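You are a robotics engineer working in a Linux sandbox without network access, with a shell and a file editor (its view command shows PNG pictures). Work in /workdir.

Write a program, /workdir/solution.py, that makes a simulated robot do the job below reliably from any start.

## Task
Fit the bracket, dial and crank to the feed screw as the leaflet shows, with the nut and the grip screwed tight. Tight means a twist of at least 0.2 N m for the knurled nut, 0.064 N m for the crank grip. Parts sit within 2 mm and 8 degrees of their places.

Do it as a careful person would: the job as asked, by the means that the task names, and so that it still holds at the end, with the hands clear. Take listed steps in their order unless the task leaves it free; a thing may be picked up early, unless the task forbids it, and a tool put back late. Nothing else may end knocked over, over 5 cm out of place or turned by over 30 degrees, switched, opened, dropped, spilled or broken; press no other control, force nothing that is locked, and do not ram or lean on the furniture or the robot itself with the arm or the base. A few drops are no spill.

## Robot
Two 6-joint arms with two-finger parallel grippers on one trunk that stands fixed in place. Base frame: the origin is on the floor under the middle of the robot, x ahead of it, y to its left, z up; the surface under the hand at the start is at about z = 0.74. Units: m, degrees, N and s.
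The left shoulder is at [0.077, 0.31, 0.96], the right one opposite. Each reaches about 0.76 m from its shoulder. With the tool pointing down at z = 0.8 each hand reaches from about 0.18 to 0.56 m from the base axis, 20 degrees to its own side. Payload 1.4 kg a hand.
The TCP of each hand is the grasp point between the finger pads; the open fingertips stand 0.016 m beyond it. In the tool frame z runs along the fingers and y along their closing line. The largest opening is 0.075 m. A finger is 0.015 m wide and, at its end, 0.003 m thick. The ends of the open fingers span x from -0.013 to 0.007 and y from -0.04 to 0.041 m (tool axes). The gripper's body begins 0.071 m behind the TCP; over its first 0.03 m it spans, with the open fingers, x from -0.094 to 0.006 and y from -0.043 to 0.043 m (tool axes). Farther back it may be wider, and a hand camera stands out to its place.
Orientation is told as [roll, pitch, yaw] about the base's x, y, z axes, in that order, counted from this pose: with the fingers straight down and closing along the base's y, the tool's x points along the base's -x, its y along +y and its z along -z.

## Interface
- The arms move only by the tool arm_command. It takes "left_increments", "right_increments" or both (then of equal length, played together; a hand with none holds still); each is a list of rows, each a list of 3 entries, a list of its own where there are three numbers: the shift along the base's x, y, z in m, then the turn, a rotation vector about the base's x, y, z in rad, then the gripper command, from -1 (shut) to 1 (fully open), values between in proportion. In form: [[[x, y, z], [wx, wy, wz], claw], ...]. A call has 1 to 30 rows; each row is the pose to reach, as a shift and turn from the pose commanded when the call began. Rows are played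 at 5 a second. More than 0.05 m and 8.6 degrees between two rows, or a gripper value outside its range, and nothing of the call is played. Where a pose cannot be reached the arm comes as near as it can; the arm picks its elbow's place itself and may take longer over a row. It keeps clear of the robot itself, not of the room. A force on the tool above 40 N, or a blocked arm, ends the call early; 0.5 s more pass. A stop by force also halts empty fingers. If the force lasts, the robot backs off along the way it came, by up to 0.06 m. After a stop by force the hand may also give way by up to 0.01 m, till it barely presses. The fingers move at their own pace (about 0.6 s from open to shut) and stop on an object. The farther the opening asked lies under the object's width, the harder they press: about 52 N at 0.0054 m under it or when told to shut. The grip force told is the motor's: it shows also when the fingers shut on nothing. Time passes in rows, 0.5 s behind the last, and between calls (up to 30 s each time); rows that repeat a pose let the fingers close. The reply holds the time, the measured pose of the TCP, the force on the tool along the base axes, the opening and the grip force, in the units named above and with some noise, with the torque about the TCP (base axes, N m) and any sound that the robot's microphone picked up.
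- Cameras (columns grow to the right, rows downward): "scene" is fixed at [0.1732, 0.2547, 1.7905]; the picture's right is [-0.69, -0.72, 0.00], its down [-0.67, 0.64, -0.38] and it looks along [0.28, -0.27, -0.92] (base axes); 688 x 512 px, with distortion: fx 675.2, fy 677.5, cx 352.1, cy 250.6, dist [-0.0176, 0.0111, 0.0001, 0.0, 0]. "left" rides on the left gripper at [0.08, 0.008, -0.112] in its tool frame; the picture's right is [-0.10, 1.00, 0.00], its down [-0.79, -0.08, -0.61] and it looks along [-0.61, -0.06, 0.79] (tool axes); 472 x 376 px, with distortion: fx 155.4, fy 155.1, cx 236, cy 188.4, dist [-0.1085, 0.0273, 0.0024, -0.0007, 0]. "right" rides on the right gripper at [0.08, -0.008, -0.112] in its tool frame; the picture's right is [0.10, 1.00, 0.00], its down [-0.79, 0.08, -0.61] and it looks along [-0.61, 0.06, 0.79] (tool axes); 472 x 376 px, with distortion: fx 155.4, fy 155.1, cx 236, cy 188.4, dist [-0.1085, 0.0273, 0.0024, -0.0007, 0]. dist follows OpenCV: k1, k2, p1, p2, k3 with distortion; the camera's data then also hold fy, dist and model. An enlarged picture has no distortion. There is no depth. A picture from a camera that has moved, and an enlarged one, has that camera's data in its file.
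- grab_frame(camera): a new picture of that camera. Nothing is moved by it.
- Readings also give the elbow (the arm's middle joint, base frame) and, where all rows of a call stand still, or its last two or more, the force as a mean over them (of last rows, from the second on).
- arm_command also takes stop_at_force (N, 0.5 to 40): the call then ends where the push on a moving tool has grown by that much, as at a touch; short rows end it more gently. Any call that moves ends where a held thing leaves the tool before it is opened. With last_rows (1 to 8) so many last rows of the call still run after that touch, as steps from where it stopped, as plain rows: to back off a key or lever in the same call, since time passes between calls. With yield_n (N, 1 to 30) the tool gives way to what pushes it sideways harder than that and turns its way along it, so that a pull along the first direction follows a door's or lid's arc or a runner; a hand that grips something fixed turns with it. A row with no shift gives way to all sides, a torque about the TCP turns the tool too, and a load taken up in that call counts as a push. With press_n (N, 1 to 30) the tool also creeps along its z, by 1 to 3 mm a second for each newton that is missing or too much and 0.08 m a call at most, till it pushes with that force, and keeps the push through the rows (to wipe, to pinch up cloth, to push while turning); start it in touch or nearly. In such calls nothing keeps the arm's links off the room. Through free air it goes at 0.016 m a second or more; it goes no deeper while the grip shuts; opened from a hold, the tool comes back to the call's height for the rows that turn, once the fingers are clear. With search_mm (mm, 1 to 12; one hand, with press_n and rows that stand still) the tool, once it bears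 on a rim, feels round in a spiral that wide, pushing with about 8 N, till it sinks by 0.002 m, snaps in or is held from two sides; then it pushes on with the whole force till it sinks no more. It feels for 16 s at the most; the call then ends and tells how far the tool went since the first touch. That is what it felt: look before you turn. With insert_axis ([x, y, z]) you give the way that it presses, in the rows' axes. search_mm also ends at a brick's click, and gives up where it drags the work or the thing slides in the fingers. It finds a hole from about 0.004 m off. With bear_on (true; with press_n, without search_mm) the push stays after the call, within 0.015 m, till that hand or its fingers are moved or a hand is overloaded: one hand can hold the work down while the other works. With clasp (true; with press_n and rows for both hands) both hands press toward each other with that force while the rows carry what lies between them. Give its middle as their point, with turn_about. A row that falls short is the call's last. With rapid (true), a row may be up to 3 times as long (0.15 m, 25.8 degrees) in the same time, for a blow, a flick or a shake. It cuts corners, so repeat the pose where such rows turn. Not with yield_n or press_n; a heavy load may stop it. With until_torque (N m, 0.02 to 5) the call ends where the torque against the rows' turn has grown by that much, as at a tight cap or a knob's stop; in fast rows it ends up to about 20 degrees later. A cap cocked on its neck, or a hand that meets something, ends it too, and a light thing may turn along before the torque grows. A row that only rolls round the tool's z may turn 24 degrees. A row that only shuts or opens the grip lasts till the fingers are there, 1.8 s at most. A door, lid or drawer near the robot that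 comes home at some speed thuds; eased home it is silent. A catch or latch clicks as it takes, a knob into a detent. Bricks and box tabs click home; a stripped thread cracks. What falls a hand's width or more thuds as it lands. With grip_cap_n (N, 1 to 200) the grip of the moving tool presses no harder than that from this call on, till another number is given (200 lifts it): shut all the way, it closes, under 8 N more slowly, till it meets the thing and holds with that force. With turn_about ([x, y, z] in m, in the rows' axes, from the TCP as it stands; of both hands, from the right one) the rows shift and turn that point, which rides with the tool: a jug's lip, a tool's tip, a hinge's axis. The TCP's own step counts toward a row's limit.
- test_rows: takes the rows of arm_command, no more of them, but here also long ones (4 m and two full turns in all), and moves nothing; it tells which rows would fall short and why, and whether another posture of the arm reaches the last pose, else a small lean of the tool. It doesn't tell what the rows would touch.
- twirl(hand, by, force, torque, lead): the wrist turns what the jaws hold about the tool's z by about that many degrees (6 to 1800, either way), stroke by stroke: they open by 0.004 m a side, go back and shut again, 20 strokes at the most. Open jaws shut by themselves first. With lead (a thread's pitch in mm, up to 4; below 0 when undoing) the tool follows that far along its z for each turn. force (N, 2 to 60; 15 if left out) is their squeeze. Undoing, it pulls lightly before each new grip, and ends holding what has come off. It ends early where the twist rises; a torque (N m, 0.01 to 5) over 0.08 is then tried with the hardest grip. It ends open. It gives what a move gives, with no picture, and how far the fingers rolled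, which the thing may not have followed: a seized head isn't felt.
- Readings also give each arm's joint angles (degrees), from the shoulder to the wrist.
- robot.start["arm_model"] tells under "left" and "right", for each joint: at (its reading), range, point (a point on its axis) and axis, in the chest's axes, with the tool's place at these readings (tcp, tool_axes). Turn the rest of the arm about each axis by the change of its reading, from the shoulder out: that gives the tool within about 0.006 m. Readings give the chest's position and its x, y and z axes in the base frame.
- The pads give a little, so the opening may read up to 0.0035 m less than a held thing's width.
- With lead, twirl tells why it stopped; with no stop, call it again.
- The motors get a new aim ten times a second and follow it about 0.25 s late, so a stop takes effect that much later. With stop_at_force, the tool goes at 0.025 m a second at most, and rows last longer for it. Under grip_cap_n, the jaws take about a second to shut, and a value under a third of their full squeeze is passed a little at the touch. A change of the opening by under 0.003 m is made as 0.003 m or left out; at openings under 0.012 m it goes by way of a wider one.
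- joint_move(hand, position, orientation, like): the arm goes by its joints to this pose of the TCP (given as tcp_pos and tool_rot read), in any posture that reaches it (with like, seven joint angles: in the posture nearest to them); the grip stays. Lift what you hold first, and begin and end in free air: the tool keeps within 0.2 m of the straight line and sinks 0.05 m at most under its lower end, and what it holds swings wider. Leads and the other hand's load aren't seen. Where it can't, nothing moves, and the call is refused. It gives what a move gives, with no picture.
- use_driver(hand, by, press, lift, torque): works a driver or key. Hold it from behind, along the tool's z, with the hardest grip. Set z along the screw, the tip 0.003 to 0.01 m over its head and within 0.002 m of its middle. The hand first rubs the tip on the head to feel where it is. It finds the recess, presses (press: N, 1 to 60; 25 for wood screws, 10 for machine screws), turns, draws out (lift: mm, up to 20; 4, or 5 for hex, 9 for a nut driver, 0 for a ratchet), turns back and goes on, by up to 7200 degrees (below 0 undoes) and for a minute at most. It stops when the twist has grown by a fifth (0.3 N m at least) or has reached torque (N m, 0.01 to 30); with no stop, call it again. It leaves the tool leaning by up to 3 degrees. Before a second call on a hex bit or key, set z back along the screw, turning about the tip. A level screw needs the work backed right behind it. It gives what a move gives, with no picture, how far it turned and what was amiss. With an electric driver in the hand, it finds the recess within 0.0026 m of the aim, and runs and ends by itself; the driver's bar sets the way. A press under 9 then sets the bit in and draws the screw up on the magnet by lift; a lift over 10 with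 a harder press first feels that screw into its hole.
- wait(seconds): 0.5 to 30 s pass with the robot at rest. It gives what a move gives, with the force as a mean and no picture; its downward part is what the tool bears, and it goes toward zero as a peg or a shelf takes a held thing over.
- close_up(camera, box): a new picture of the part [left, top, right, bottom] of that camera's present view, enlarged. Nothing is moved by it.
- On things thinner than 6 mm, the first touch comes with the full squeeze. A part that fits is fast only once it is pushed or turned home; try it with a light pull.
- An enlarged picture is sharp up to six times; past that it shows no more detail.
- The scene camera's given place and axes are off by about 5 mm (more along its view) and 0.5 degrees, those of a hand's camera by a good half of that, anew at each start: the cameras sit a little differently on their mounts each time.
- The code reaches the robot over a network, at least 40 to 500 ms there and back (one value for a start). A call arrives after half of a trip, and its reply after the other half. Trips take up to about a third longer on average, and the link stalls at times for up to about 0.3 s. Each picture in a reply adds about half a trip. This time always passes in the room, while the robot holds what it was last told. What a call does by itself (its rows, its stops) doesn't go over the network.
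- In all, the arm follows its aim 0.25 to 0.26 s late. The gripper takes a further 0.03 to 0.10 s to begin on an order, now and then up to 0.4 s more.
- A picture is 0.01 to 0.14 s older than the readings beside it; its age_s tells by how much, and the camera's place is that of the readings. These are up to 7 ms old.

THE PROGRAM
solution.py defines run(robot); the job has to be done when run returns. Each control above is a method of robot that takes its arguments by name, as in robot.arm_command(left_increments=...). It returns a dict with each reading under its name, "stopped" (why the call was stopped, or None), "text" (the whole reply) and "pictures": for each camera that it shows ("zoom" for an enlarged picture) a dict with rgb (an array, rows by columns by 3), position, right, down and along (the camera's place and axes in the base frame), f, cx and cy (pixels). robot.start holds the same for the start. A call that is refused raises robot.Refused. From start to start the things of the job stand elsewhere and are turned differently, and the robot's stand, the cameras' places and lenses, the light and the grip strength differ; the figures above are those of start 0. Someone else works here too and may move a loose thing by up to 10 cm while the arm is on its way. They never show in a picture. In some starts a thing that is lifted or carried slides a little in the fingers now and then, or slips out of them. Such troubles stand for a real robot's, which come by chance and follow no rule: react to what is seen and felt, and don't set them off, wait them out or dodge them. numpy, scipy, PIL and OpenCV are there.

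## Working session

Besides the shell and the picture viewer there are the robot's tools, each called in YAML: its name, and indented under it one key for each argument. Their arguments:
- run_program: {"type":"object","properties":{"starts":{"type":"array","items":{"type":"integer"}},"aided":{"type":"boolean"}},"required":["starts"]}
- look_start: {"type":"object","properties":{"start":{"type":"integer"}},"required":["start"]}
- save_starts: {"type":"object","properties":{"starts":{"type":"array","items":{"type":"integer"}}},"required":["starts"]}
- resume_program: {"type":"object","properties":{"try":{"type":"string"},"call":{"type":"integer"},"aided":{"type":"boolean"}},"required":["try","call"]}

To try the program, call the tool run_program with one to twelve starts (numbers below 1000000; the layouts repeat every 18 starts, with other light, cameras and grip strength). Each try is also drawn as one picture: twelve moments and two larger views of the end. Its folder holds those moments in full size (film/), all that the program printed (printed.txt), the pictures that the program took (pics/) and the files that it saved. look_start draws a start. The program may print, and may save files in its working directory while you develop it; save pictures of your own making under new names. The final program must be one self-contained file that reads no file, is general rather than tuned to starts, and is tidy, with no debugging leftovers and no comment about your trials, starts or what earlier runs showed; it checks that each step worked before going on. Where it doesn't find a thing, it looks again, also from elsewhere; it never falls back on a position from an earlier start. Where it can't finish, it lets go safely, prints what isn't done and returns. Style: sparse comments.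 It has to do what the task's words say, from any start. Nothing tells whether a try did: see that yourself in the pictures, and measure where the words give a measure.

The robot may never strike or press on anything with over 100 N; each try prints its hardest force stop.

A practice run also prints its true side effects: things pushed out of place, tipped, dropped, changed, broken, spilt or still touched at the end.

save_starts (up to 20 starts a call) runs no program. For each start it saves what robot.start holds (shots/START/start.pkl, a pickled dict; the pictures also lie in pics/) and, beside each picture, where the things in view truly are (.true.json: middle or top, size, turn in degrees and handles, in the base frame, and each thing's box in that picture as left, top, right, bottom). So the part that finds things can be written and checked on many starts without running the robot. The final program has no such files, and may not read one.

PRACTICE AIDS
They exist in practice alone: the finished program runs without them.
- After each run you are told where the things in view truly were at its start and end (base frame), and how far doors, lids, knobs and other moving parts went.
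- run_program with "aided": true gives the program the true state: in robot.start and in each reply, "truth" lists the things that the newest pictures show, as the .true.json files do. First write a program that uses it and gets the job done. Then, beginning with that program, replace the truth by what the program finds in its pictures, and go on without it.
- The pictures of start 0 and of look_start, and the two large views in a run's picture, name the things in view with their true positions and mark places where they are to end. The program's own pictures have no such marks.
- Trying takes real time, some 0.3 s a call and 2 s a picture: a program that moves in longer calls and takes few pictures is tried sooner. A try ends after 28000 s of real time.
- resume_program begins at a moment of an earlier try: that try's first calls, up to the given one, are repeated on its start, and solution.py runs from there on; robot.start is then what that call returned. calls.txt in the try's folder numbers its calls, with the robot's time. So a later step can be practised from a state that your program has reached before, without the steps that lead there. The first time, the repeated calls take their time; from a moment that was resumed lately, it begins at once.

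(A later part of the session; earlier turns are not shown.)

```bash
cd /workdir && cat src/f_bench.py
```

```text
@dataclass(eq=False)
class Part:
    kind: Kind
    seat: float             # height of its foot over the board once fitted
    pose: np.ndarray = None
    home: np.ndarray = None     # where it was last picked up
    fitted: bool = False
    lost: bool = False
    tries: int = 0

    @property
    def body(self):
        return self.kind.shape, self.pose

    @property
    def middle(self):
        return apply(self.pose, UP * self.kind.height * MM / 2)

    def corners(self, margin):
        P = apply(self.pose, self.kind.shape.edges[::7, 0])
        return np.concatenate([P + d * margin for d in np.r_[np.eye(3), -np.eye(3)]])


def entry(part):
    """The height over the board at which a part's foot meets what it goes on."""
    return 0.164 if part.kind is GRIP else 0.181


def spread(shift, z, tilt, turn):
    return np.array([shift * MM, shift * MM, z * MM, *np.radians([tilt, tilt, turn])])


class Bench:
    """What is known of the board and the parts, and the looking and moving that keep it up to date."""

    # Middle, half sides, corner radius, foot and top of what stands fixed, in mm from the screw's foot.
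    HOLDERS = np.array([(0, -270, 14, 14, 0, 0, 14), (0, -145, 20, 4, 0, 0, 7), (0, -185, 20, 4, 0, 0, 7),
                        (-115, 110, 0, 0, 9, 0, 16), (-115, 170, 0, 0, 9, 0, 16), (-105, 250, 0, 0, 11, 0, 10),
                        (-5, 250, 0, 0, 6, 0, 12), (-115, -110, 0, 0, 13, 0, 11), (-115, -175, 0, 0, 7, 0, 11),
                        (-115, -240, 0, 0, 4, 0, 10)]) * MM
    FIXTURES = np.r_[HOLDERS, np.array([(0, 0, 900, 900, 0, -900, -15), (-35, 0, 140, 360, 0, -900, 0),
                                        (0, 0, 27, 33, 0, 0, 26), (230, 0, 95, 300, 0, -900, 260)]) * MM]
    SPINDLE = np.array([(0, 0, 0, 0, 13, 0, 92), (0, 0, 0, 0, 7, 0, 181)]) * MM
    TRUNK = np.array([(0, 0, 185, 395, 0, 815, 872), (60, 300, 0, 0, 55, 860, 1000), (60, -300, 0, 0, 55, 860, 1000)]) * MM

    def __init__(self, robot):
        self.robot = robot
        self.arms = [Arm(robot, "left"), Arm(robot, "right")]
        self.base = None
        self.tint = {}
        self.parts = [Part(kind, seat * MM) for kind, seat in STEPS]

    @property
    def crank(self):
        return next(p for p in self.parts if p.kind is CRANK)

    def other(self, arm):
        return self.arms[arm is self.arms[0]]

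    def seat(self, part, yaw=0):
        at = apply(self.base, UP * part.seat)
        if part.kind is GRIP:
            at[:2] = apply(self.crank.pose, [THROW, 0, 0])[:2]
        return frame(at, self.base[:3, :3] @ rot_z(yaw))

    def threaded(self, part, depth=0.002):
        """Whether a part is on the screw, or in the crank's hole, by that depth at least."""
        off = gap(part.pose, self.seat(part))
        return norm(off[:2]) < 0.006 and -0.006 < off[2] < entry(part) - part.seat - depth and tilt_of(part.pose) < 30

    # Seeing

    def landmarks(self):
        return [(BOARD, self.base), (SCREW, self.base)]

    def bodies(self, but=None):
        return [p.body for p in self.parts if p.pose is not None and p is not but]

    def dress(self, view, arm=None):
        if arm:
            view.T = arm.pose @ arm.mount
        view.covers = [(hand(a.opening), a.pose) for a in self.arms]
        return view

    def match_board(self, view, pivot, doubt, base):
        """The move that lays the board on the picture, its covariance and support."""
        marks, rest = [(BOARD, base), (SCREW, base)], self.bodies()
        starts = [np.eye(4)]
        if np.trace(doubt[3:, 3:]) > 0.014 ** 2:
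            starts += seek(view, marks, pivot, doubt, rest, 2)
        found = []
        for start in starts:
            move, cov, support = fit([view], [(s, start @ T) for s, T in marks], pivot, 9 * doubt,
                                     [(s, start @ T) for s, T in rest], 9, spread(1.5, 1.5, 0.4, 0.4), 0.7)
            found.append((move @ start, 3 * cov + np.diag(spread(0.15, 0.15, 0.04, 0.04) ** 2), support))
        return max(found, key=lambda f: f[2])

    def look(self, arm):
        """A picture whose board shows where the hand truly is."""
        view = self.dress(arm.picture())
        pose = arm.pose
        for wider in (0, 1):
            doubt = arm.doubt() + wider * np.diag(spread(4, 4, 1.2, 1.2) ** 2)
            move, cov, support = self.match_board(view, pose[:3, 3], doubt, self.base)
            note("look", arm.side, support, gap(inv(move) @ pose, pose), view=view, bodies=[(s, move @ T) for s, T in self.landmarks()])
            if support > 0.45:
                arm.learn(inv(move) @ pose, cov)
                break
        return self.dress(view, arm)

    def find_board(self):
        for x, y, pitch in [(0.34, 0.2, 10), (0.36, 0.14, 25), (0.3, 0.3, 0)]:
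            for arm in self.arms:
                arm.follow([raised(arm.pose, max(0, 1.03 - arm.pose[2, 3])),
                            frame([x, y * arm.sign, 1.04], hand_axes(-10 * arm.sign, pitch))], hold=2)
            views = [self.dress(arm.picture()) for arm in self.arms]
            guess = guess_board(views)
            found = [self.match_board(v, a.read[:3, 3], a.doubt() + np.diag(spread(12, 0, 0, 2) ** 2), guess)
                     for a, v in zip(self.arms, views)]
            note("board", guess[:2, 3], [f[2] for f in found])
            if min(f[2] for f in found) < 0.5:
                continue
            tools = [inv(move @ guess) @ arm.read for arm, (move, _, _) in zip(self.arms, found)]
            read, local = (np.array([complex(*T[:2, 3]) for T in poses]) for poses in ([a.read for a in self.arms], tools))
            turn = np.angle((read[0] - read[1]) / (local[0] - local[1]))
            at = (read - local * np.exp(1j * turn)).mean()
            self.base = frame([at.real, at.imag, BOARD_TOP], rot(UP * turn))
            for arm, tool, (_, cov, _) in zip(self.arms, tools, found):
                arm.learn(self.base @ tool, cov)
            return
        raise Trouble("the board with the feed screw wasn't found")

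    def calibrate(self, arm):
        """Finds how the camera sits on the hand, from the fingertips against the board."""
        shape = fingertips(arm.opening)
        for x, y in [(-0.09, 0.2), (-0.12, 0.14), (-0.06, 0.26)]:
            self.travel(arm, self.stance(arm, x, y * arm.sign, 0.12))
            self.look(arm)
            tips = [shape.edges[shape.edges[:, 0, 1] * side > 0, 0] for side in (1, -1)]
            views = [arm.zoom(apply(arm.pose, P[P[:, 2] > -0.005])) for P in tips]
            for v in views:
                v.T = arm.camera
            T, support = locate(views, shape, [np.eye(4)], 0.009, spread(2.5, 3.5, 0.25, 0.25))
            note("mount", arm.side, support, gap(T, np.eye(4)), view=views[0], bodies=[(shape, T)])
            if support > 0.6:
                arm.remount(inv(T) @ arm.camera)
                return
        raise Trouble(f"the {arm.side} fingertips weren't seen")

    def stance(self, arm, x, y, z):
        """The steepest pose for looking down from about this place over the board."""
        at = apply(self.base, [x, y, z])
        inward = unit((arm.chain.root - at) * [1, 1, 0])
        poses = [frame(at + inward * back, hand_axes(0, pitch))
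                 for back in np.arange(0, 0.3, 0.03) for pitch in (5, 15)]
        return poses[np.argmax(arm.room(poses) > 4)]

    def off_board(self, point):
        """How far outside the board's edge a point lies, and the way out."""
        x, y, _ = apply(inv(self.base), point)
        far, way = max([(-0.175 - x, (-1, 0)), (x - 0.105, (1, 0)), (y - 0.36, (0, 1)), (-0.36 - y, (0, -1))])
        return far, self.base[:3, :2] @ way

    def measure(self, view, part, reach, turns=(0,), tilt=0):
        """A loose part's pose from an enlarged picture: on one of the floors, or leaning on the board's edge."""
        kind, others = part.kind, self.landmarks() + self.bodies(part)
        middle, ray = UP * kind.height * MM / 2, part.middle - view.eye
        turn, radius = 8 if kind.period or 0 < tilt < 180 else 0, kind.width / 2 * MM
        yaw = bearing(part.pose[:2, 2]) if 0 < tilt < 180 else heading_of(part.pose) if kind.period else 0

        def along(z, lean=None):
            poses = [resting(kind, UP * (BOARD_TOP + z * MM), yaw + t, tilt) for t in turns]
            mid = apply(poses[0], middle)
            at = view.eye + ray * (mid[2] - view.eye[2]) / ray[2]
            return [nudge(T, np.r_[at - mid, np.zeros(3) if lean is None else lean], mid) for T in poses]

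        found = []
        for z in (-15, 0) if tilt else (-15, 0, 5.5 if kind is GRIP else 7):
            guesses = along(z)
            far = self.off_board(apply(guesses[0], middle))[0]
            if far > 0 if z < 0 else far < 0.006:
                T, support = locate([view], kind.shape, guesses, reach, spread(8, 0.3, 2 if turn and tilt else 0.2, turn), others)
                spots = apply(inv(self.base) @ T, [(x * MM, 0, 0) for x, _, _ in kind.bulk]) * [1, 1, 0]
                aside = self.distances(spots, self.HOLDERS).min()
                if tilt or (aside < 0.004) == (z > 0):
                    found.append((T, support))
                if not tilt and z == 0 and aside < radius and support < 0.8:
                    T, support = locate([view], kind.shape, along(3.5), reach, spread(3, 3, 6, turn), others)
                    found.append((T, support - 0.08))
        far, way = self.off_board(part.middle)
        if tilt in (0, 180) and -0.012 < far < 2 * radius + 0.01 and way[0] < 0.5:
            for lean in (np.arange(12, 40, 12) if reach > 0.012 else [None]):
                guesses = along(-5, np.cross(UP, way) * np.radians(lean)) if lean else [part.pose]
                T, support = locate([view], kind.shape, guesses, reach, spread(3, 3, 8, turn), others)
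                found.append((T, support - 0.05))
        T, support = max(found, key=lambda f: f[1], default=(part.pose, 0))
        if kind is DIAL:
            T = read_scale(view, T)
        note("measure", kind.name, tilt, [f[1] for f in found], apply(inv(self.base), T[:3, 3]), tilt_of(T), yaw_of(T), view=view, bodies=[(kind.shape, T)])
        return T, support

    def identify(self, view, part, lying):
        """The pose and support of a part that may lie any way round."""
        kind = part.kind
        turns = np.arange(0, kind.period, 15 if kind is BRACKET else 180) if kind.period else [0]
        found = [self.measure(view, part, 0.018, turns)]
        for tilt in RESTS.get(kind, ()):
            if tilt == 180 and (lying or kind is NUT or found[0][1] < 0.7):
                found.append(self.measure(view, part, 0.018, turns, tilt))
            elif lying and max(f[1] for f in found) < 0.8:
                found.append(self.measure(view, part, 0.018, np.arange(0, 360, 15), tilt))
        return max(found, key=lambda f: f[1])

    def spot(self, arm, lying=False):
        """Looks for the parts whose places aren't known, from where the arm is."""
        view = self.look(arm)
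        missing = {p.kind for p in self.parts if p.pose is None}
        hints = [(score * (0.6 if kind in (GRIP, CRANK) else 1), kind, T) for kind in KINDS if kind in missing
                 for score, T in scan(view, self.base, kind) if score > (0.15 if lying else 0.27)]
        for score, kind, T in sorted(hints, key=lambda h: -h[0]):
            part = next((p for p in self.parts if p.kind is kind and p.pose is None), None)
            ray = apply(T, UP * kind.height * MM) - view.eye
            floor = view.eye + ray * (BOARD_TOP + MM - view.eye[2]) / ray[2]
            x = apply(inv(self.base), T[:3, 3])[0]
            if part is None or not -0.3 < x < 0.135 or not view.clear(floor[None], self.landmarks() + self.bodies())[0]:
                continue
            part.pose = T
            zoom = self.dress(arm.zoom(part.corners(0.02)))
            part.pose, support = self.identify(zoom, part, lying)
            a = np.arange(24) * np.pi / 12
            face = np.c_[np.cos(a), np.sin(a), 0 * a] * np.mean(kind.face) * MM + UP * kind.height * MM
            if tilt_of(part.pose) > 45:
                face = (face - UP * kind.height * MM / 2) * [1, 1, 0] + UP * kind.height * MM / 2
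            colour = likeness(view.sample(view.project(apply(part.pose, face))), board_tint(view, self.base), kind).mean()
            note("spot", kind.name, score, support, colour, tilt_of(part.pose))
            astray = kind in RACKED and (tilt_of(part.pose) > 5 or part.pose[2, 3] < BOARD_TOP + 0.003)
            if support < 0.66 or colour < 0.1 or astray and not lying:
                part.pose = None

    def survey(self, wanted, near=None):
        """Looks from one place after another till the wanted parts are found; first round the point `near`."""
        places = [(arm, x, y * arm.sign, z)
                  for x, y, z in [(-0.11, 0.2, 0.19), (-0.13, 0.06, 0.24), (-0.05, 0.33, 0.17), (-0.2, 0.2, 0.19),
                                  (-0.02, 0.16, 0.15), (-0.15, 0.42, 0.19)] for arm in self.arms]
        if near is not None:
            x, y, _ = apply(inv(self.base), near)
            places.sort(key=lambda p: np.hypot(p[1] + 0.04 - x, p[2] - y))
            places.insert(0, (self.arms[int(near[1] < 0)], x - 0.04, y, 0.17 if abs(y) > 0.12 else 0.24))
        for arm, *place in places:
            if all(p.pose is not None for p in wanted):
                return
            self.park(self.other(arm))
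            self.travel(arm, self.stance(arm, *place))
            self.spot(arm, near is not None)

    # Keeping clear

    def obstacles(self, but=()):
        back, rows = inv(self.base), []
        for p in self.parts:
            if p.pose is None or p in but:
                continue
            T = back @ p.pose
            if tilt_of(T) < 45:
                rows += [(*apply(T, [x * MM, 0, 0])[:2], 0, 0, r * MM, T[2, 3],
                          apply(T, [x * MM, 0, top * MM])[2] + r * MM * norm(T[2, :2])) for x, r, top in p.kind.bulk]
            else:
                P, mid = apply(back, p.corners(0)), apply(back, p.middle)[:2]
                rows.append((*mid, 0, 0, np.linalg.norm(P[:, :2] - mid, axis=1).max(), P[:, 2].min(), P[:, 2].max()))
        rows += [(*apply(back, [x, y, 0])[:2], a, b, r, z0 - BOARD_TOP, z1 - BOARD_TOP)
                 for x, y, a, b, r, z0, z1 in self.TRUNK]
        return np.r_[rows, self.FIXTURES]

    @staticmethod
    def distances(P, blocks):
        x, y, z = (P[..., i, None] for i in range(3))
        cx, cy, a, b, r, z0, z1 = blocks.T
        side = np.hypot(np.maximum(np.abs(x - cx) - a, 0), np.maximum(np.abs(y - cy) - b, 0)) - r
        over = np.maximum(z - z1, z0 - z)
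        return (np.hypot(np.maximum(side, 0), np.maximum(over, 0)) + np.minimum(np.maximum(side, over), 0)).min(-1)

    def clearance(self, poses, balls, blocks):
        T = inv(self.base) @ np.array(poses)
        P = balls[:, :3] @ T[:, :3, :3].transpose(0, 2, 1) + T[:, None, :3, 3]
        return (self.distances(P, blocks) - balls[:, 3]).min(1)

    def limb_clearance(self, arm, q, blocks):
        balls = arm.chain.limb(q)
        return (self.distances(apply(inv(self.base), balls[..., :3]), blocks) - balls[..., 3]).min(1)

    @staticmethod
    def apart(moving, standing):
        """The gap between each row of one arm's balls and all of the other's."""
        standing = standing.reshape(-1, 4)
        flat = moving.reshape(-1, 4)
        gaps = cdist(flat[:, :3], standing[:, :3]) - standing[:, 3] - flat[:, 3:]
        return gaps.reshape(len(moving), -1).min(1)

    def route(self, arm, goal):
        """The clearest way to a pose: its poses, and how far each keeps from the things around."""
        start, balls, other, load = arm.pose, hand_balls(arm.opening), self.other(arm).balls(), arm.load
        if load:
            points = apply(arm.held, load.kind.shape.edges[::9, 0])
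            balls = np.r_[balls, np.c_[points, np.full(len(points), 0.003)]]
        blocks = np.r_[self.obstacles([load]), self.SPINDLE]

        def room(q):
            clear = np.minimum(self.clearance(arm.chain.forward(q)[0], balls, blocks), self.limb_clearance(arm, q, blocks))
            return clear, np.minimum(clear, self.apart(arm.chain.balls(q, arm.opening), other) - 0.04)

        ends = room(arm.chain.solve([start, goal])[0])[1]
        found = []
        for back, high in [(None, 0), *((b, h) for b in (0, 0.05, 0.11) for h in (0.88, 0.94, 1.0, 1.05))]:
            vias = [] if back is None else [
                nudge(T, np.r_[unit(arm.chain.root - T[:3, 3])[:2] * back, max(0, high - T[2, 3]), 0, 0, 0])
                for T in (start, goal)]
            q, spare = arm.chain.solve([start, *vias, goal])
            if vias and spare[1:-1].min() < min(3, spare[0], spare[-1]) - 0.5:
                continue
            q = np.concatenate([np.linspace(a, b, int(np.abs(b - a).max() / 0.05) + 2)[1:] for a, b in zip(q, q[1:])])
            path = arm.chain.forward(q)[0]
            way = np.cumsum(np.linalg.norm(np.diff(np.r_[[start], path][:, :3, 3], axis=0), axis=1))
            wanted = np.minimum(0.025, np.minimum(ends[0] + 0.3 * way, ends[1] + 0.3 * (way[-1] - way)))
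            clear, free = room(q)
            lack = max(0, (wanted - free).max() - 0.002)
            found.append((lack + 0.005 * way[-1], [*path[:-1], goal], clear))
            if lack == 0:
                break
        return min(found, key=lambda f: f[0])[1:]

    def travel(self, arm, goal, polite=False):
        """Takes the hand to a pose, slowly where it passes close. The other hand makes room, unless polite."""
        other = self.other(arm)
        if arm.room([goal])[0] < -5:
            raise Trouble(f"the {arm.side} arm can't reach where it has to go")
        for _ in range(3):
            if norm(gap(goal, arm.pose) * [1, 1, 1, 0.1, 0.1, 0.1]) < 0.008:
                return
            path, clear = self.route(arm, goal)
            if not polite and self.apart(arm.balls(path), other.balls()).min() < 0.075:
                self.park(other)
                path, clear = self.route(arm, goal)
            note("travel", arm.side, goal[:3, 3], clear[[0, clear.argmin(), -1]])
            if clear.min() < min(clear[0], 0) - 0.002:
                raise Trouble(f"the {arm.side} arm has no clear way")
            pace = np.clip(0.25 + clear / 0.05, 0.3, 1)
            stopped = arm.follow(path, 0.03 * pace, 0.11 * pace, hold=2)
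            if not stopped or norm(gap(goal, arm.pose)[:3]) < 0.012:
                return
            if "other arm" not in stopped or polite:
                break
            self.park(other)
        raise Trouble(f"the {arm.side} arm was stopped on its way: {stopped}")

    def park(self, arm):
        self.travel(arm, frame([0.29, 0.43 * arm.sign, 1.03], hand_axes(10 * arm.sign, 15)), polite=True)
```

```bash
cd /workdir && cat src/c_parts.py src/e_scan.py devnote.py nf.sh
```

```text
def hull_of(*circles):
    a = np.arange(40) * np.pi / 20
    points = np.concatenate([np.c_[x + r * np.cos(a), r * np.sin(a)] for x, r in circles])
    return points[ConvexHull(points).vertices]


def washer(radius, height, bore, edge):
    return Shape().lathe([(bore, 0), (radius - edge, 0), (radius, edge), (radius, height - edge),
                          (radius - edge, height), (bore, height), (bore, 0)])


def bracket():
    s = Shape(2).lathe([(0, 8), (22, 8), (22, 19.3), (21.3, 20), (13.7, 20), (13.7, 16)], solid=False)
    s.lathe([(14.7, 16), (6.35, 16), (6.35, 0)]).prism(hull_of((0, 23), (30.2, 8.9), (-30.2, 8.9)), 0, 8)
    for x in (30.2, -30.2):
        s.lathe([(4.4, 8), (3.4, 8), (3.4, 0)], at=(x, 0))
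    return s.block([(*p, z) for p in hull_of((0, 22)) for z in (8, 16)])


def crank():
    s = Shape().prism(hull_of((-13.4, 12.3), (44, 9.05)), 0, 12).box(-4.6, 4.6, -4.6, 4.6, 0, 12, hole=True)
    return s.lathe([(4.5, 12), (3.5, 12), (3.5, 0)], at=(THROW / MM, 0))


def board():
    s = Shape(6).box(-175, 105, -360, 360, -15, 0, foot=False)
    s.step = 2
    s.box(-14, 14, -284, -256, 0, 14)
    for sy in (1, -1):
        s.box(-26.4, 26.4, *sorted((sy * 22.4, sy * 32.4)), 0, 22)
        for sx in (1, -1):
            s.box(*sorted((sx * 16.4, sx * 26.4)), *sorted((sy * 6, sy * 22.4)), 0, 22)
    return s


def screw():
    s = Shape(2).box(-16, 16, -22, 22, 0, 26)
    s.step = 1
    s.lathe([(0, 26), (7.8, 26), (7.8, 86), (13, 86), (13, 92), (6, 92), (6, 149.6), (4.2, 150.6)])
    s.box(-4.15, 4.15, -4.15, 4.15, 150.6, 163).step = 0.6
    return s.lathe([(0, 163), (3.8, 163), (3.8, 178.3), (3.05, 181), (0, 181)])


@lru_cache(None)
def hand(opening):
    """What a hand hides, for an opening in mm."""
    s = Shape()
    for side in (1, -1):
        s.block([(x, side * (opening / 2 + y), z) for x, y, z in
                 [(8, -1, 16.5), (-6, -1, 16.5), (8, 3.5, 16.5), (-6, 3.5, 16.5),
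                  (8, -1, -34), (-55, -1, -34), (8, 18, -34), (-55, 10, -34)]])
        s.block([(x, side * (opening / 2 + y), z) for x, y, z in
                 [(8, -1, -34), (-55, -1, -34), (8, 18, -34), (-55, 10, -34)]
                 + [(x, y, z) for x in (9, -96) for y in (-1, 28) for z in (-46, -62)]])
    s.block([(x, y, z) for x in (10, -97) for y in (-50, 50) for z in (-55, -88)])
    return s.block([(x, y, z) for x in (-13, -80) for y in (-34, 34) for z in (-88, -240)])


@lru_cache(None)
def fingertips(opening):
    """The fingers' outline as their own camera sees it."""
    s = Shape(1)
    for side in (1, -1):
        points = [(x, side * (opening / 2 + y), z) for x, y, z in
                  [(7, 13.45, -28), (7, 6.94, -12.41), (7, 2.29, 13.5), (7, 1.79, 14.4), (7, 1.15, 14.4), (5, 0, 16),
                   (-4.77, 0, 16), (-15.19, 0, 5), (-25.29, 0, -10), (-32.07, 0, -25)]]
            s.line(a, b, UP, -UP)
    return s


@lru_cache(None)
def hand_balls(opening):
    """Balls (x, y, z, radius with some room) that fill a hand."""
    balls = [(-45, 0, z, 38) for z in (-100, -130, -165, -200)] + [(87, 0, -119, 21)]
    balls += [(x, 0, -118, 10) for x in (0, 20, 40, 60)]
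    balls += [(x, y, -71, 18) for x in (-4, -30, -56, -82) for y in (-34, -11, 11, 34)]
    for side in (1, -1):
        balls += [(x, side * (opening / 2 + y), z, r) for x, y, z, r in
                  [(4.5, 2, 13.5, 2.5), (-3, 2, 13, 3), (3, 3, 4, 5), (-9, 2, 4, 5), (1, 5, -8, 8), (-17, 3, -8, 8),
                   (0, 8, -23, 10), (-28, 4, -23, 10), (-2, 15, -44, 14), (-40, 14, -44, 14), (-78, 14, -52, 16)]]
    return np.array(balls) * MM


@dataclass(frozen=True, eq=False)
class Kind:
    """A sort of part. Lengths in mm, from the middle of its foot."""
    name: str
    shape: Shape
    height: float
    width: float            # between the fingers
    hold: float             # how high the fingers' lowest corner goes
    bulk: tuple             # upright cylinders that hold it: x, radius, top
    face: tuple             # inner and outer radius of its top
    colour: tuple           # red and blue over green, and brightness: logs, against the board's
    period: float = 0       # the turn after which it looks the same; 0 where it is round
    flange: float = 0       # between the fingers when it is upside down, where that is much more


@dataclass(frozen=True)
class Thread:
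    lead: float
    tight: float            # the twist asked for, N m
    squeeze: float          # N


THROW = 44.3 * MM
BOARD, SCREW = board(), screw()
RACE = Kind("thrust race", washer(13, 9, 6.6, 0.5), 9, 26, 3, ((0, 13, 9),), (7, 12), (-0.08, 0.26, -0.07))
BRACKET = Kind("bracket", bracket(), 20, 44, 10.7, ((0, 23, 20), (27, 13, 8), (-27, 13, 8)), (15, 21), (-0.1, 0.13, 0.14), 180)
HUB = Kind("hub", Shape().lathe([(6.35, 0), (19, 0), (19, 3.1), (18.2, 3.9), (11, 3.9), (11, 25), (10, 26), (6.35, 26),
                                 (6.35, 0)]), 26, 22, 9, ((0, 19, 4), (0, 11, 26)), (7, 10), (0.08, -0.28, -0.45),
           flange=38)
DIAL = Kind("dial", washer(25.1, 18, 11.6, 1), 18, 50.4, 4, ((0, 25.2, 18),), (13, 24), (-0.08, 0.26, -0.07))
FIBRE = Kind("fibre washer", washer(17.1, 4, 11.5, 0.65), 4, 34.2, -1, ((0, 17, 4),), (12, 16.5), (0.48, 0.05, -0.52))
CRANK = Kind("crank", crank(), 12, 22, -2.5, ((-13, 12.3, 12), (6, 12, 12), (25, 11, 12), (44, 9, 12)), (6, 11),
             (-0.06, 0.26, -0.11), 360)
WASHER = Kind("black washer", washer(11, 4, 4.3, 0.7), 4, 22, -1.5, ((0, 11, 4),), (5, 10), (-0.04, 0.17, -0.9))
NUT = Kind("nut", Shape(1.2).lathe([(4.2, 0), (6.9, 0), (6.9, 3), (12.2, 3), (13.3, 4.5), (13.3, 13.5), (12.2, 15), (4.7, 15),
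                                    (4.7, 0)], hidden=(2,)), 15, 26, 4, ((0, 13.3, 15),), (5.5, 12), (0.08, -0.33, -0.33))
GRIP = Kind("grip", Shape(1).lathe([(0, 0), (1.6, 0), (2.7, 1), (2.7, 10), (6.5, 10), (6.5, 14), (6, 14), (8.1, 20.7), (8.9, 38.2),
                                    (8.5, 51.7), (6, 56.7), (0, 58)], hidden=(2, 3, 6, 7, 8, 9)),
            58, 17.6, 24, ((0, 9, 58),), (0, 7), (-0.02, 0.11, -1.03))
KINDS = [RACE, BRACKET, HUB, DIAL, FIBRE, CRANK, WASHER, NUT, GRIP]
STEPS = [(RACE, 92), (BRACKET, 101), (RACE, 117), (HUB, 126), (DIAL, 130), (FIBRE, 148), (CRANK, 152), (WASHER, 164),
         (NUT, 168), (GRIP, 154)]
RACKED = {RACE, FIBRE, CRANK, WASHER, GRIP}
THREADS = {NUT: Thread(1.25 * MM, 0.2, 200), GRIP: Thread(1.0 * MM, 0.064, 25)}
# The tilts at which a part can lie and has another outline than upright.
RESTS = {NUT: (180, 90), GRIP: (88,), HUB: (180, 110), RACE: (90,), DIAL: (90,), BRACKET: (180,)}
BOARD_TOP = 0.755
FINGER_CORNER = np.array([6.3, 0, 15.4]) * MM
PAD = np.array([1, 0, 10]) * MM


def lowest(kind, pose):
    return apply(pose, kind.shape.edges[:, 0])[:, 2].min()


def overturned(kind):
    return frame(UP * kind.height * MM, rot([np.pi, 0, 0]))


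def nearest_rest(kind, pose):
    return min((0, 180, *RESTS.get(kind, ())), key=lambda t: abs(t - tilt_of(pose)))


def resting(kind, point, yaw, tilt):
    """A part on the floor at that point, its top tilted toward the heading yaw."""
    R = rot_z(yaw) @ rot([0, np.radians(tilt), 0])
    return frame(point - np.r_[R[:2, 2] * kind.height * MM / 2, lowest(kind, frame(R=R))], R)


def tints(rgb):
    r, g, b = np.moveaxis(np.log(rgb + 8), -1, 0)
    return np.stack([r - g, b - g, g], -1)


def likeness(rgb, tint, kind):
    return np.exp(-0.5 * (((tints(rgb) - tint - kind.colour) / [0.1, 0.12, 0.3]) ** 2).sum(-1))


def flatten(view, base, xs, ys, z):
    """The picture laid on a level grid of the frame `base`, and where it shows that plane."""
    P = apply(base, np.stack(np.broadcast_arrays(xs[None], ys[:, None], z), -1))
    coarse = P[::4, ::4]
    seen = view.clear(coarse.reshape(-1, 3)).reshape(coarse.shape[:2])
    seen = cv2.resize(seen.astype(np.float32), P.shape[1::-1])
    return view.sample(view.project(P)), seen


def board_tint(view, base):
    img, seen = flatten(view, base, np.arange(-0.17, 0.1, 0.005), np.arange(-0.35, 0.35, 0.005), 0)
    return np.median(tints(img[seen > 0.9]), axis=0) if (seen > 0.9).sum() > 50 else None


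def peaks(score, count, apart):
    score = score.copy()
    for _ in range(count):
        y, x = np.unravel_index(score.argmax(), score.shape)
        yield score[y, x], x, y
        cv2.circle(score, (int(x), int(y)), int(apart), -9.0, -1)


def scan(view, base, kind, count=4, step=1.25 * MM):
    """The likeliest places for a part on and round the board, as (score, pose)."""
    x0, y0, _ = apply(inv(base), view.eye)
    xs, ys = np.arange(x0 - 0.12, x0 + 0.42, step), np.arange(y0 - 0.3, y0 + 0.3, step)
    top = (kind.height + 3) * MM
    img, seen = flatten(view, base, xs, ys, top)
    tint = board_tint(view, base)
    if tint is None:
        return []
    alike = likeness(img, tint, kind).astype(np.float32) * seen
    span = np.hypot(*np.mgrid[-20:21, -20:21]) * step / MM
    face = ((span >= kind.face[0]) & (span <= kind.face[1])).astype(np.float32)
    colour = cv2.filter2D(alike, -1, face / face.sum())
    field = edge_field(img, 0.7) * seen[..., None]
    P, tangent = kind.shape.contour(UP)
    upper = P[:, 2] > (kind.height - (7 if kind is GRIP else 1.2)) * MM
    turns = np.arange(0, 360, 6) if kind is CRANK else [0]
    edges = np.array([correlate(field, *stencil(P[upper] @ rot_z(turn)[:2].T / step + 0.5,
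                                                np.cross(tangent[upper], UP) @ rot_z(turn)[:2].T),
                                np.zeros(2, int), np.array([len(xs), len(ys)]) - 1) for turn in turns])
    score = (edges.max(0) + 0.1) * (colour + 0.15)
    return [(s, base @ frame([xs[x], ys[y], 3 * MM], rot_z(turns[edges[:, y, x].argmax()])))
            for s, x, y in peaks(score, count, 15 * MM / step)]


def read_scale(view, pose):
    """The dial's pose with the right face up: its ticks, some 50 to the turn, run along the lower edge."""
    a = np.radians(bearing(apply(inv(pose), view.eye)) + np.arange(-60, 60, 0.4))

    def ticks(z):
        rim = np.c_[24.8 * np.cos(a), 24.8 * np.sin(a), 0 * a + z] * MM
        light = np.log(view.sample(view.project(apply(pose, rim))).mean(1) + 8)
        return np.abs(np.exp(1j * np.outer([48, 49, 50], a)) @ ((light - light.mean()) * np.hanning(len(a)))).max()

    return pose @ overturned(DIAL) if ticks(15.8) > ticks(2.2) + 2.3 else pose


def guess_board(views, step=0.008):
    """Where a board-sized patch of light wood stands out most."""
    xs, ys = np.arange(0, 1.0, step), np.arange(-0.8, 0.8, step)
    total = 0
    for view in views:
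        img, seen = flatten(view, np.eye(4), xs, ys, BOARD_TOP)
        red, blue, light = np.moveaxis(tints(img), -1, 0)
        wood = np.clip(light - 4.4, 0, 0.8) * (red - blue > 0.22) * (red > 0)
        total = total + (wood - 0.3) * seen
    grid = np.stack(np.meshgrid(*[np.arange(-60, 61) * step] * 2), -1)
    found = []
    for yaw in range(-30, 31, 5):
        x, y = np.moveaxis(grid @ rot_z(yaw)[:2, :2], -1, 0)
        out = np.maximum(np.abs(x + 0.035) - 0.14, np.abs(y) - 0.36)
        score = cv2.filter2D(total, -1, (out < 0) * 2.0 - (out < 0.04), borderType=cv2.BORDER_CONSTANT)
        best, i, j = next(peaks(score, 1, 1))
        found.append((best, frame([xs[i], ys[j], BOARD_TOP], rot_z(yaw))))
    return max(found, key=lambda f: f[0])[1]


import pickle, os, time
_count = [0]
def _fmt(a):
    if isinstance(a, (float, np.floating)): return f"{a:.3f}" if abs(a) < 10 else f"{a:.1f}"
    if isinstance(a, np.ndarray) and a.shape == (6,): return "[" + " ".join(f"{x:.1f}" for x in np.r_[a[:3] * 1e3, np.degrees(a[3:])]) + "]"
    if isinstance(a, np.ndarray) and a.ndim == 1: return "[" + " ".join(f"{x * 1e3:.1f}" for x in a) + "]"
    if isinstance(a, (list, tuple)): return "(" + " ".join(map(_fmt, a)) + ")"
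    return str(a)
_log = open("notes.txt", "w") if "runs" in os.getcwd() else None
def note(*args, view=None, bodies=(), views=None):
    tags = []
    for v in (views or ([view] if view is not None else [])):
        _count[0] += 1
        im = cv2.resize(v.rgb, None, fx=1.5, fy=1.5, interpolation=cv2.INTER_CUBIC)
        for s, T in bodies:
            for x, y in v.project(v.contour(s, T, bodies)[0]) * 1.5 - .5:
                cv2.circle(im, (int(round(x * 16)), int(round(y * 16))), 11, (0, 255, 0), -1, cv2.LINE_AA, 4)
        if _log:
            os.makedirs("dbg", exist_ok=True)
            cv2.imwrite(f"dbg/{_count[0]:03d}.jpg", im[::-1, ::-1, ::-1])
        tags.append(f"#{_count[0]}")
    print(f"{time.process_time():.0f}s", *map(_fmt, args), *tags, file=_log, flush=True)


_rec = open("log.pkl", "wb") if _log else None
def record(*row):
    if _rec:
        pickle.dump(row, _rec); _rec.flush()
_locate, _play = locate, Arm.play
def locate(views, shape, guesses, reach, spread, others=(), hinge=None, least=0.3):
    out = _locate(views, shape, guesses, reach, spread, others, hinge, least)
    if _rec:
        import sys
        names = {id(k.shape): k.name for k in KINDS} | {id(BOARD): "BOARD", id(SCREW): "SCREW"} | {id(hand(o)): o for o in range(0, 80)}
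        nm = lambda bs: [(names.get(id(s)), T) for s, T in bs]
        for v in views:
            if not hasattr(v, "uid"):
                v.uid = _uid[0] = _uid[0] + 1
                record("view", v.uid, cv2.imencode(".jpg", v.rgb, [1, 97, cv2.IMWRITE_JPEG_SAMPLING_FACTOR, cv2.IMWRITE_JPEG_SAMPLING_FACTOR_444])[1], v.f, v.c, v.dist, v.read)
        record("locate", _count[0], [sys._getframe(i).f_code.co_name for i in (1, 2, 3)], [(v.uid, v.T, nm(v.covers)) for v in views], names.get(id(shape)), list(guesses), reach, spread, nm(others), hinge, least, out)
    return out
_uid = [0]
def _logged_play(self, reads, hold=0, first=None, **options):
    import sys
    before = self.command, self.read, getattr(self.robot, "t", 0)
    try:
        return _play(self, reads, hold, first, **options)
    finally:
        record("play", _count[0], sys._getframe(1).f_code.co_name, self.side, before, list(reads), hold, first, self.command, self.read, getattr(self.robot, "t", 0), self.force, self.moment, self.width, self.load and self.load.kind.name)
Arm.play = _logged_play
Chain.__getstate__ = lambda self: {k: v for k, v in self.__dict__.items() if k != "table"}


class Counted:
    def __init__(self, robot, n=0):
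        self._r, self.n, self.start, self.Refused, self.truth, self.t = robot, n, robot.start, robot.Refused, {}, 0
    def __getattr__(self, name):
        f = getattr(self._r, name)
        def call(**kw):
            self.n += 1
            r = f(**kw)
            self.last = r
            self.t = r.get("time", self.t)
            if r.get("truth"):
                self.truth = r["truth"]
            if r.get("stopped"): note("STOPPED", self.n, r["stopped"])
            for k, v in r.items():
                if "out of reach" in k: note("SHORT", self.n, k[:5], v)
            for line in r.get("text", "").splitlines():
                if not (line.startswith(("left_", "right_", "time", "chest", "truth", "picture")) or "joints allow" in line or "out of reach" in line or line.startswith(("stopped", "taken", "stops so far")) or "of its own" in line): note("TEXT", self.n, line[:200])
            return r
        return call
def _names():
    return {id(v): k for k, v in globals().items() if isinstance(v, (type, Kind, Shape)) and not k.startswith("_") and getattr(v, "__module__", __name__) == __name__}
def checkpoint(job, name):
    names = _names()
    class P(pickle.Pickler):
        def persistent_id(self, o):
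            return "robot" if o is job.robot else names.get(id(o))
    with open(f"state_{name}.pkl", "wb") as f:
        pickle.dump(job.robot.n, f); P(f).dump(job)
    note("CHECKPOINT", name, "call", job.robot.n, "t", job.robot.t)
def restore(robot, path):
    class U(pickle.Unpickler):
        def persistent_load(self, k):
            return rb if k == "robot" else globals()[k]
    with open(path, "rb") as f:
        n = pickle.load(f); rb = Counted(robot, n) if robot else None
        return U(f).load()
def truth(job, word):
    th = job.robot.truth
    th = th.get("things", []) if isinstance(th, dict) else th
    scr = [t for t in th if t["name"] == "feed screw board"]
    o = np.array([scr[0]["centre"][0] + .035, scr[0]["centre"][1], .755]) if scr else np.zeros(3)
    extra = []
    for t in th:
        if word == "grip" and t["name"] in ("feed screw", "screw bracket", "crank arm", "knurled nut"): extra.append(f"{t['name'][-5:]} {t['yaw']}")
        if word in t["name"] and "board" not in t["name"] and not (word == "race" and abs(t["centre"][0] - o[0] + .115) < .001 and t["centre"][2] < .767):
            note("   TRUE", t["name"], np.array(t["centre"]) - o, "foot/top", np.array(t["foot_top_z"]) - .755, "tilt", t["tilt"], "yaw", t["yaw"])
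    if extra: note("   YAWS", *extra)
TRUE = {RACE: "race", BRACKET: "bracket", HUB: "hub", DIAL: "graduated", FIBRE: "fibre", CRANK: "crank arm", WASHER: "black", NUT: "nut", GRIP: "grip"}
_troubles = [0]
def raise_in_dev(job):
    _troubles[0] += 1
    if _troubles[0] > 9: raise SystemExit("too many troubles")
grep "PLAN\|TROUBLE\|BLOCKED\|STOPPED\|SHORT\|TEXT\|strokes\|twists\|GAVE" runs/$1/notes.txt | cut -c1-${2:-150}
```

```bash
cd /workdir && cat src/d_arm.py
```

```text
class Trouble(Exception):
    """A step didn't work."""


class Lost(Trouble):
    """A part isn't where it was thought to be."""


def eased(steps):
    """The shares of a way, so many full steps long, that are done after each row; slow at both ends."""
    n = int(steps) + (4 if steps > 1.5 else 1)
    pace = np.minimum(np.minimum(np.arange(n) + 1, n - np.arange(n)), 3)
    return np.cumsum(pace) / pace.sum()


class Arm:
    """One arm. Poses are true ones: what the camera shows of the readings' error is learnt and taken out."""

    # How far each joint trails its aim: by friction, and by this share of its step in a row.
    FRICTION = np.radians([0.05, 0.3, 0.15, 0.65, 0.7, 0.5])
    DELAY = np.array([0, 0, 0, 0.5, 0.5, 0.5])

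    def __init__(self, robot, side):
        self.robot, self.side = robot, side
        self.sign = 1 if side == "left" else -1
        self.chain = Chain(robot.start, side)
        self.fixes, self.weights = [], None
        self.claw = 1.0
        self.load = self.held = None    # the part between the fingers, and its pose in the tool's frame
        self.take(robot.start)
        self.command = self.read
        self.lens = View(robot.start["pictures"][side])
        self.camera = self.mount = inv(self.read) @ self.lens.read

    def take(self, reply):
        def get(key):
            return reply[f"{self.side}_{key}"]
        self.read = frame(get("tcp_pos"), Rotation.from_euler("xyz", get("tool_rot"), degrees=True).as_matrix() @ TOOL_DOWN)
        self.q = np.radians(get("joint angles"))[Chain.JOINTS]
        self.width = get("grip_width")
        self.force, self.moment = np.array(get("force")), np.array(get("moment"))
        return reply

    def _causes(self, q):
        """How each source of error (joint zeros, sag, play, mounting) moves the tool, per standard deviation."""
        T, J, _ = self.chain.forward(q)
        R, eye = T[:, :3, :3], np.tile(np.eye(3), (len(q), 1, 1))
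        weight = -(J[:, 2] + np.cross(J[:, 3:], (R @ [-0.02, 0, -0.11])[..., None], axis=1)[:, 2])
        lever = np.cross(eye, (T[:, :3, 3] - self.chain.root)[:, None]).transpose(0, 2, 1)
        return np.concatenate([J * np.radians([0.3, 0.3, 0.5, 2.5, 1.5, 2.0]),
                               J * (weight * np.radians([0, 0.5, 1.5, 4, 3, 0]))[:, None],
                               J[..., 4:] * (np.tanh(weight[:, 4:] / 0.01) * np.radians([0.2, 0.8]))[:, None],
                               np.concatenate([eye * 0.008, eye * 0], 1),
                               np.concatenate([R * 0.002, R * 0], 1),
                               np.concatenate([lever, eye], 1) * np.radians(0.5)], 2)

    def _kernel(self, qa, ta, qb, tb):
        K = np.einsum("aik,bjk->aibj", self._causes(qa), self._causes(qb))
        near = np.exp(-0.5 * (((qa[:, None] - qb) / 0.5) ** 2).sum(2))
        recent = np.exp(-np.abs(ta[:, None] - tb) / 3)
        K += np.einsum("ab,ij->aibj", near * (1 + recent), np.diag([0.6 * MM] * 3 + [0.003] * 3) ** 2)
        return K.reshape(6 * len(qa), 6 * len(qb))

    def learn(self, true, cov):
        self.fixes = [*self.fixes[-45:], (self.q, gap(true, self.read), cov)]
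        self._weigh()

    def _weigh(self):
        q, errors, covs = (np.array(a) for a in zip(*self.fixes))
        age = np.arange(len(q))[::-1]
        self.weights = q, age, np.linalg.inv(self._kernel(q, age, q, age) + block_diag(*covs)), errors.ravel()

    def remount(self, mount):
        """Takes on a better place of the camera on the hand, and what follows from it for the earlier fixes."""
        change, self.mount = self.mount @ inv(mount), mount
        tools = self.chain.forward(np.array([f[0] for f in self.fixes]))[0]
        self.fixes = [(q, error + gap(T @ change, T), cov) for (q, error, cov), T in zip(self.fixes, tools)]
        self._weigh()

    def error(self, q):
        if not self.fixes:
            return np.zeros((len(q), 6))
        known, age, inverse, errors = self.weights
        return (self._kernel(q, np.zeros(len(q)), known, age) @ (inverse @ errors)).reshape(-1, 6)

    def doubt(self):
        """Covariance of the present pose."""
        q, now = self.q[None], np.array([-1])
        cov = self._kernel(q, now, q, now)
        if self.fixes:
            K = self._kernel(q, now, *self.weights[:2])
            cov = cov - K @ self.weights[2] @ K.T
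        return cov

    @property
    def pose(self):
        return nudge(self.read, self.error(self.q[None])[0])

    def readings(self, poses):
        """What the arm has to read to be truly at these poses."""
        reads = poses
        for _ in range(2):
            reads = [nudge(T, -d) for T, d in zip(poses, self.error(self.chain.solve(reads)[0]))]
        return reads

    def room(self, poses):
        """Degrees to spare in the joints at these poses; below 0 where they are out of reach."""
        q, room = self.chain.solve(poses)
        near = np.flatnonzero(room > -12)
        if len(near):
            room[near] = self.chain.solve([nudge(poses[i], -d) for i, d in zip(near, self.error(q[near]))])[1]
        return room

    def above(self, pose, rise):
        """A pose raised, and drawn toward the shoulder where the arm can't reach straight up."""
        back = unit((self.chain.root - pose[:3, 3]) * [1, 1, 0])
        poses = [nudge(pose, np.r_[(UP + back * b) * rise, 0, 0, 0]) for b in (0, 0.1, 0.2, 0.35)]
        return poses[np.argmax(np.minimum(self.room(poses), 0.5))]

    @property
    def opening(self):
        return round(self.width / MM)

    def balls(self, poses=None):
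        q = self.q[None] if poses is None else self.chain.solve(poses)[0]
        return self.chain.balls(q, self.opening)

    def play(self, reads, hold=0, first=None, **options):
        """Commands these readings in turn. first: an opening that the fingers take before the hand moves."""
        reads = [*reads, *reads[-1:] * hold]
        if first is not None:
            self.claw = float(np.clip(2 * first / 0.075 - 1, -1, 1))
            reads.insert(0, self.command)
        for i in range(0, len(reads), 30):
            steps = [gap(T, self.command) for T in reads[i:i + 30]]
            rows = [[d[:3].tolist(), d[3:].tolist(), self.claw] for d in steps]
            reply = self.take(self.robot.arm_command(**{self.side + "_increments": rows}, **options))
            stopped = reply["stopped"] or next((str(v) for k, v in reply.items() if "out of reach" in k), None)
            self.command = reads[i:i + 30][-1]
            if stopped or hold > 1 and i + 30 >= len(reads) and norm(gap(self.command, self.read)[:3]) > 0.009:
                self.command = self.read
            self.check_load()
            if stopped:
                return stopped
        return None

    def steer(self, want, rise=0.0):
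        """One short move to a reading, by `rise` and by a share of the miss, keeping the present lag.

        While the shoulder and wrist stick, the elbow moves alone and overshoots: the more, the straighter it is."""
        point = self.held[:3, 3] if self.load else np.zeros(3)
        sent, now, goal = (apply(T, point) for T in (self.command, self.read, want))
        gain = np.clip((np.degrees(self.q[2]) - STRAIGHT_ELBOW) / 90, 0.15, 0.6)
        miss, side = goal - now - UP * rise, unit(np.cross(UP, now - self.chain.root))
        step = UP * rise + gain * miss + (0.7 - gain) * side * (miss @ side)
        lag = np.clip(sent + step - goal, -0.009, 0.009)
        return self.play([nudge(want, np.r_[lag, 0, 0, 0])], hold=1 if gain > 0.45 else 3)

    def trim(self, pose):
        """Steers to within a few millimetres of a pose close by."""
        want = self.readings([pose])[0]
        for _ in range(4):
            if norm(gap(want, self.read)[:3]) > 2.2 * MM:
                self.steer(want)

    def swing(self, poses, **options):
        """Turns the hand through poses round a point, paced by the fastest joint, with each aimed ahead by its lag."""
        q = self.chain.solve(self.readings(poses))[0]
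        turns = [norm(gap(b, a)[3:]) for a, b in zip(poses, poses[1:])]
        ends = np.r_[0, np.cumsum(np.maximum(np.abs(np.diff(q, axis=0)).max(1), turns))]
        stops = eased(ends[-1] / np.radians(5.5)) * ends[-1]
        q = np.transpose([np.interp(np.r_[0, stops], ends, joint) for joint in q.T])
        steps = np.diff(q, axis=0)
        ahead = self.FRICTION * np.tanh(steps / 0.005) + self.DELAY * np.r_[steps[1:], steps[:1] * 0]
        return self.play(list(self.chain.forward(q[1:] + ahead)[0]), **options)

    def check_load(self):
        part = self.load
        if part:
            part.pose = self.pose @ self.held
            if self.width < 0.7 * part.kind.width * MM:
                self.load = None
                raise Lost(f"the {part.kind.name} has left the fingers")

    def follow(self, poses, speed=0.03, turn=0.11, **options):
        """Goes through the poses, easing in and out."""
        path = [self.command, *self.readings(poses)]
        steps = [gap(b, a) for a, b in zip(path, path[1:])]
        shifts, turns = np.linalg.norm(np.reshape(steps, (-1, 2, 3)), axis=2).T
        ends = np.cumsum(np.maximum(shifts / speed, turns / turn) + 1e-6)
        reads = []
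        for s in eased(ends[-1]) * ends[-1]:
            i = min(np.searchsorted(ends, s), len(steps) - 1)
            begin = ends[i - 1] if i else 0
            reads.append(nudge(path[i], steps[i] * (s - begin) / (ends[i] - begin)))
        return self.play(reads, **options)

    def jaws(self, opening, **options):
        if self.play([self.command], first=opening, **options):
            self.play([self.command], first=opening, **options)

    def picture(self, box=None):
        if box is None:
            view = View(self.robot.grab_frame(camera=self.side)["pictures"][self.side])
        else:
            view = View(self.robot.close_up(camera=self.side, box=[int(b) for b in box])["pictures"]["zoom"])
        self.read = view.read @ inv(self.camera)
        view.T = self.pose @ self.mount
        return view

    def zoom(self, points):
        """An enlarged picture that takes in the points."""
        self.lens.T = self.pose @ self.mount
        uv = self.lens.project(points)
        size = self.lens.size
        half = size * np.clip((np.ptp(uv, axis=0) / size).max(), 1 / 6, 0.9) / 2
        mid = np.clip((uv.min(0) + uv.max(0)) / 2, half, size - half)
        return self.picture(np.r_[mid - half, mid + half].round())
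```

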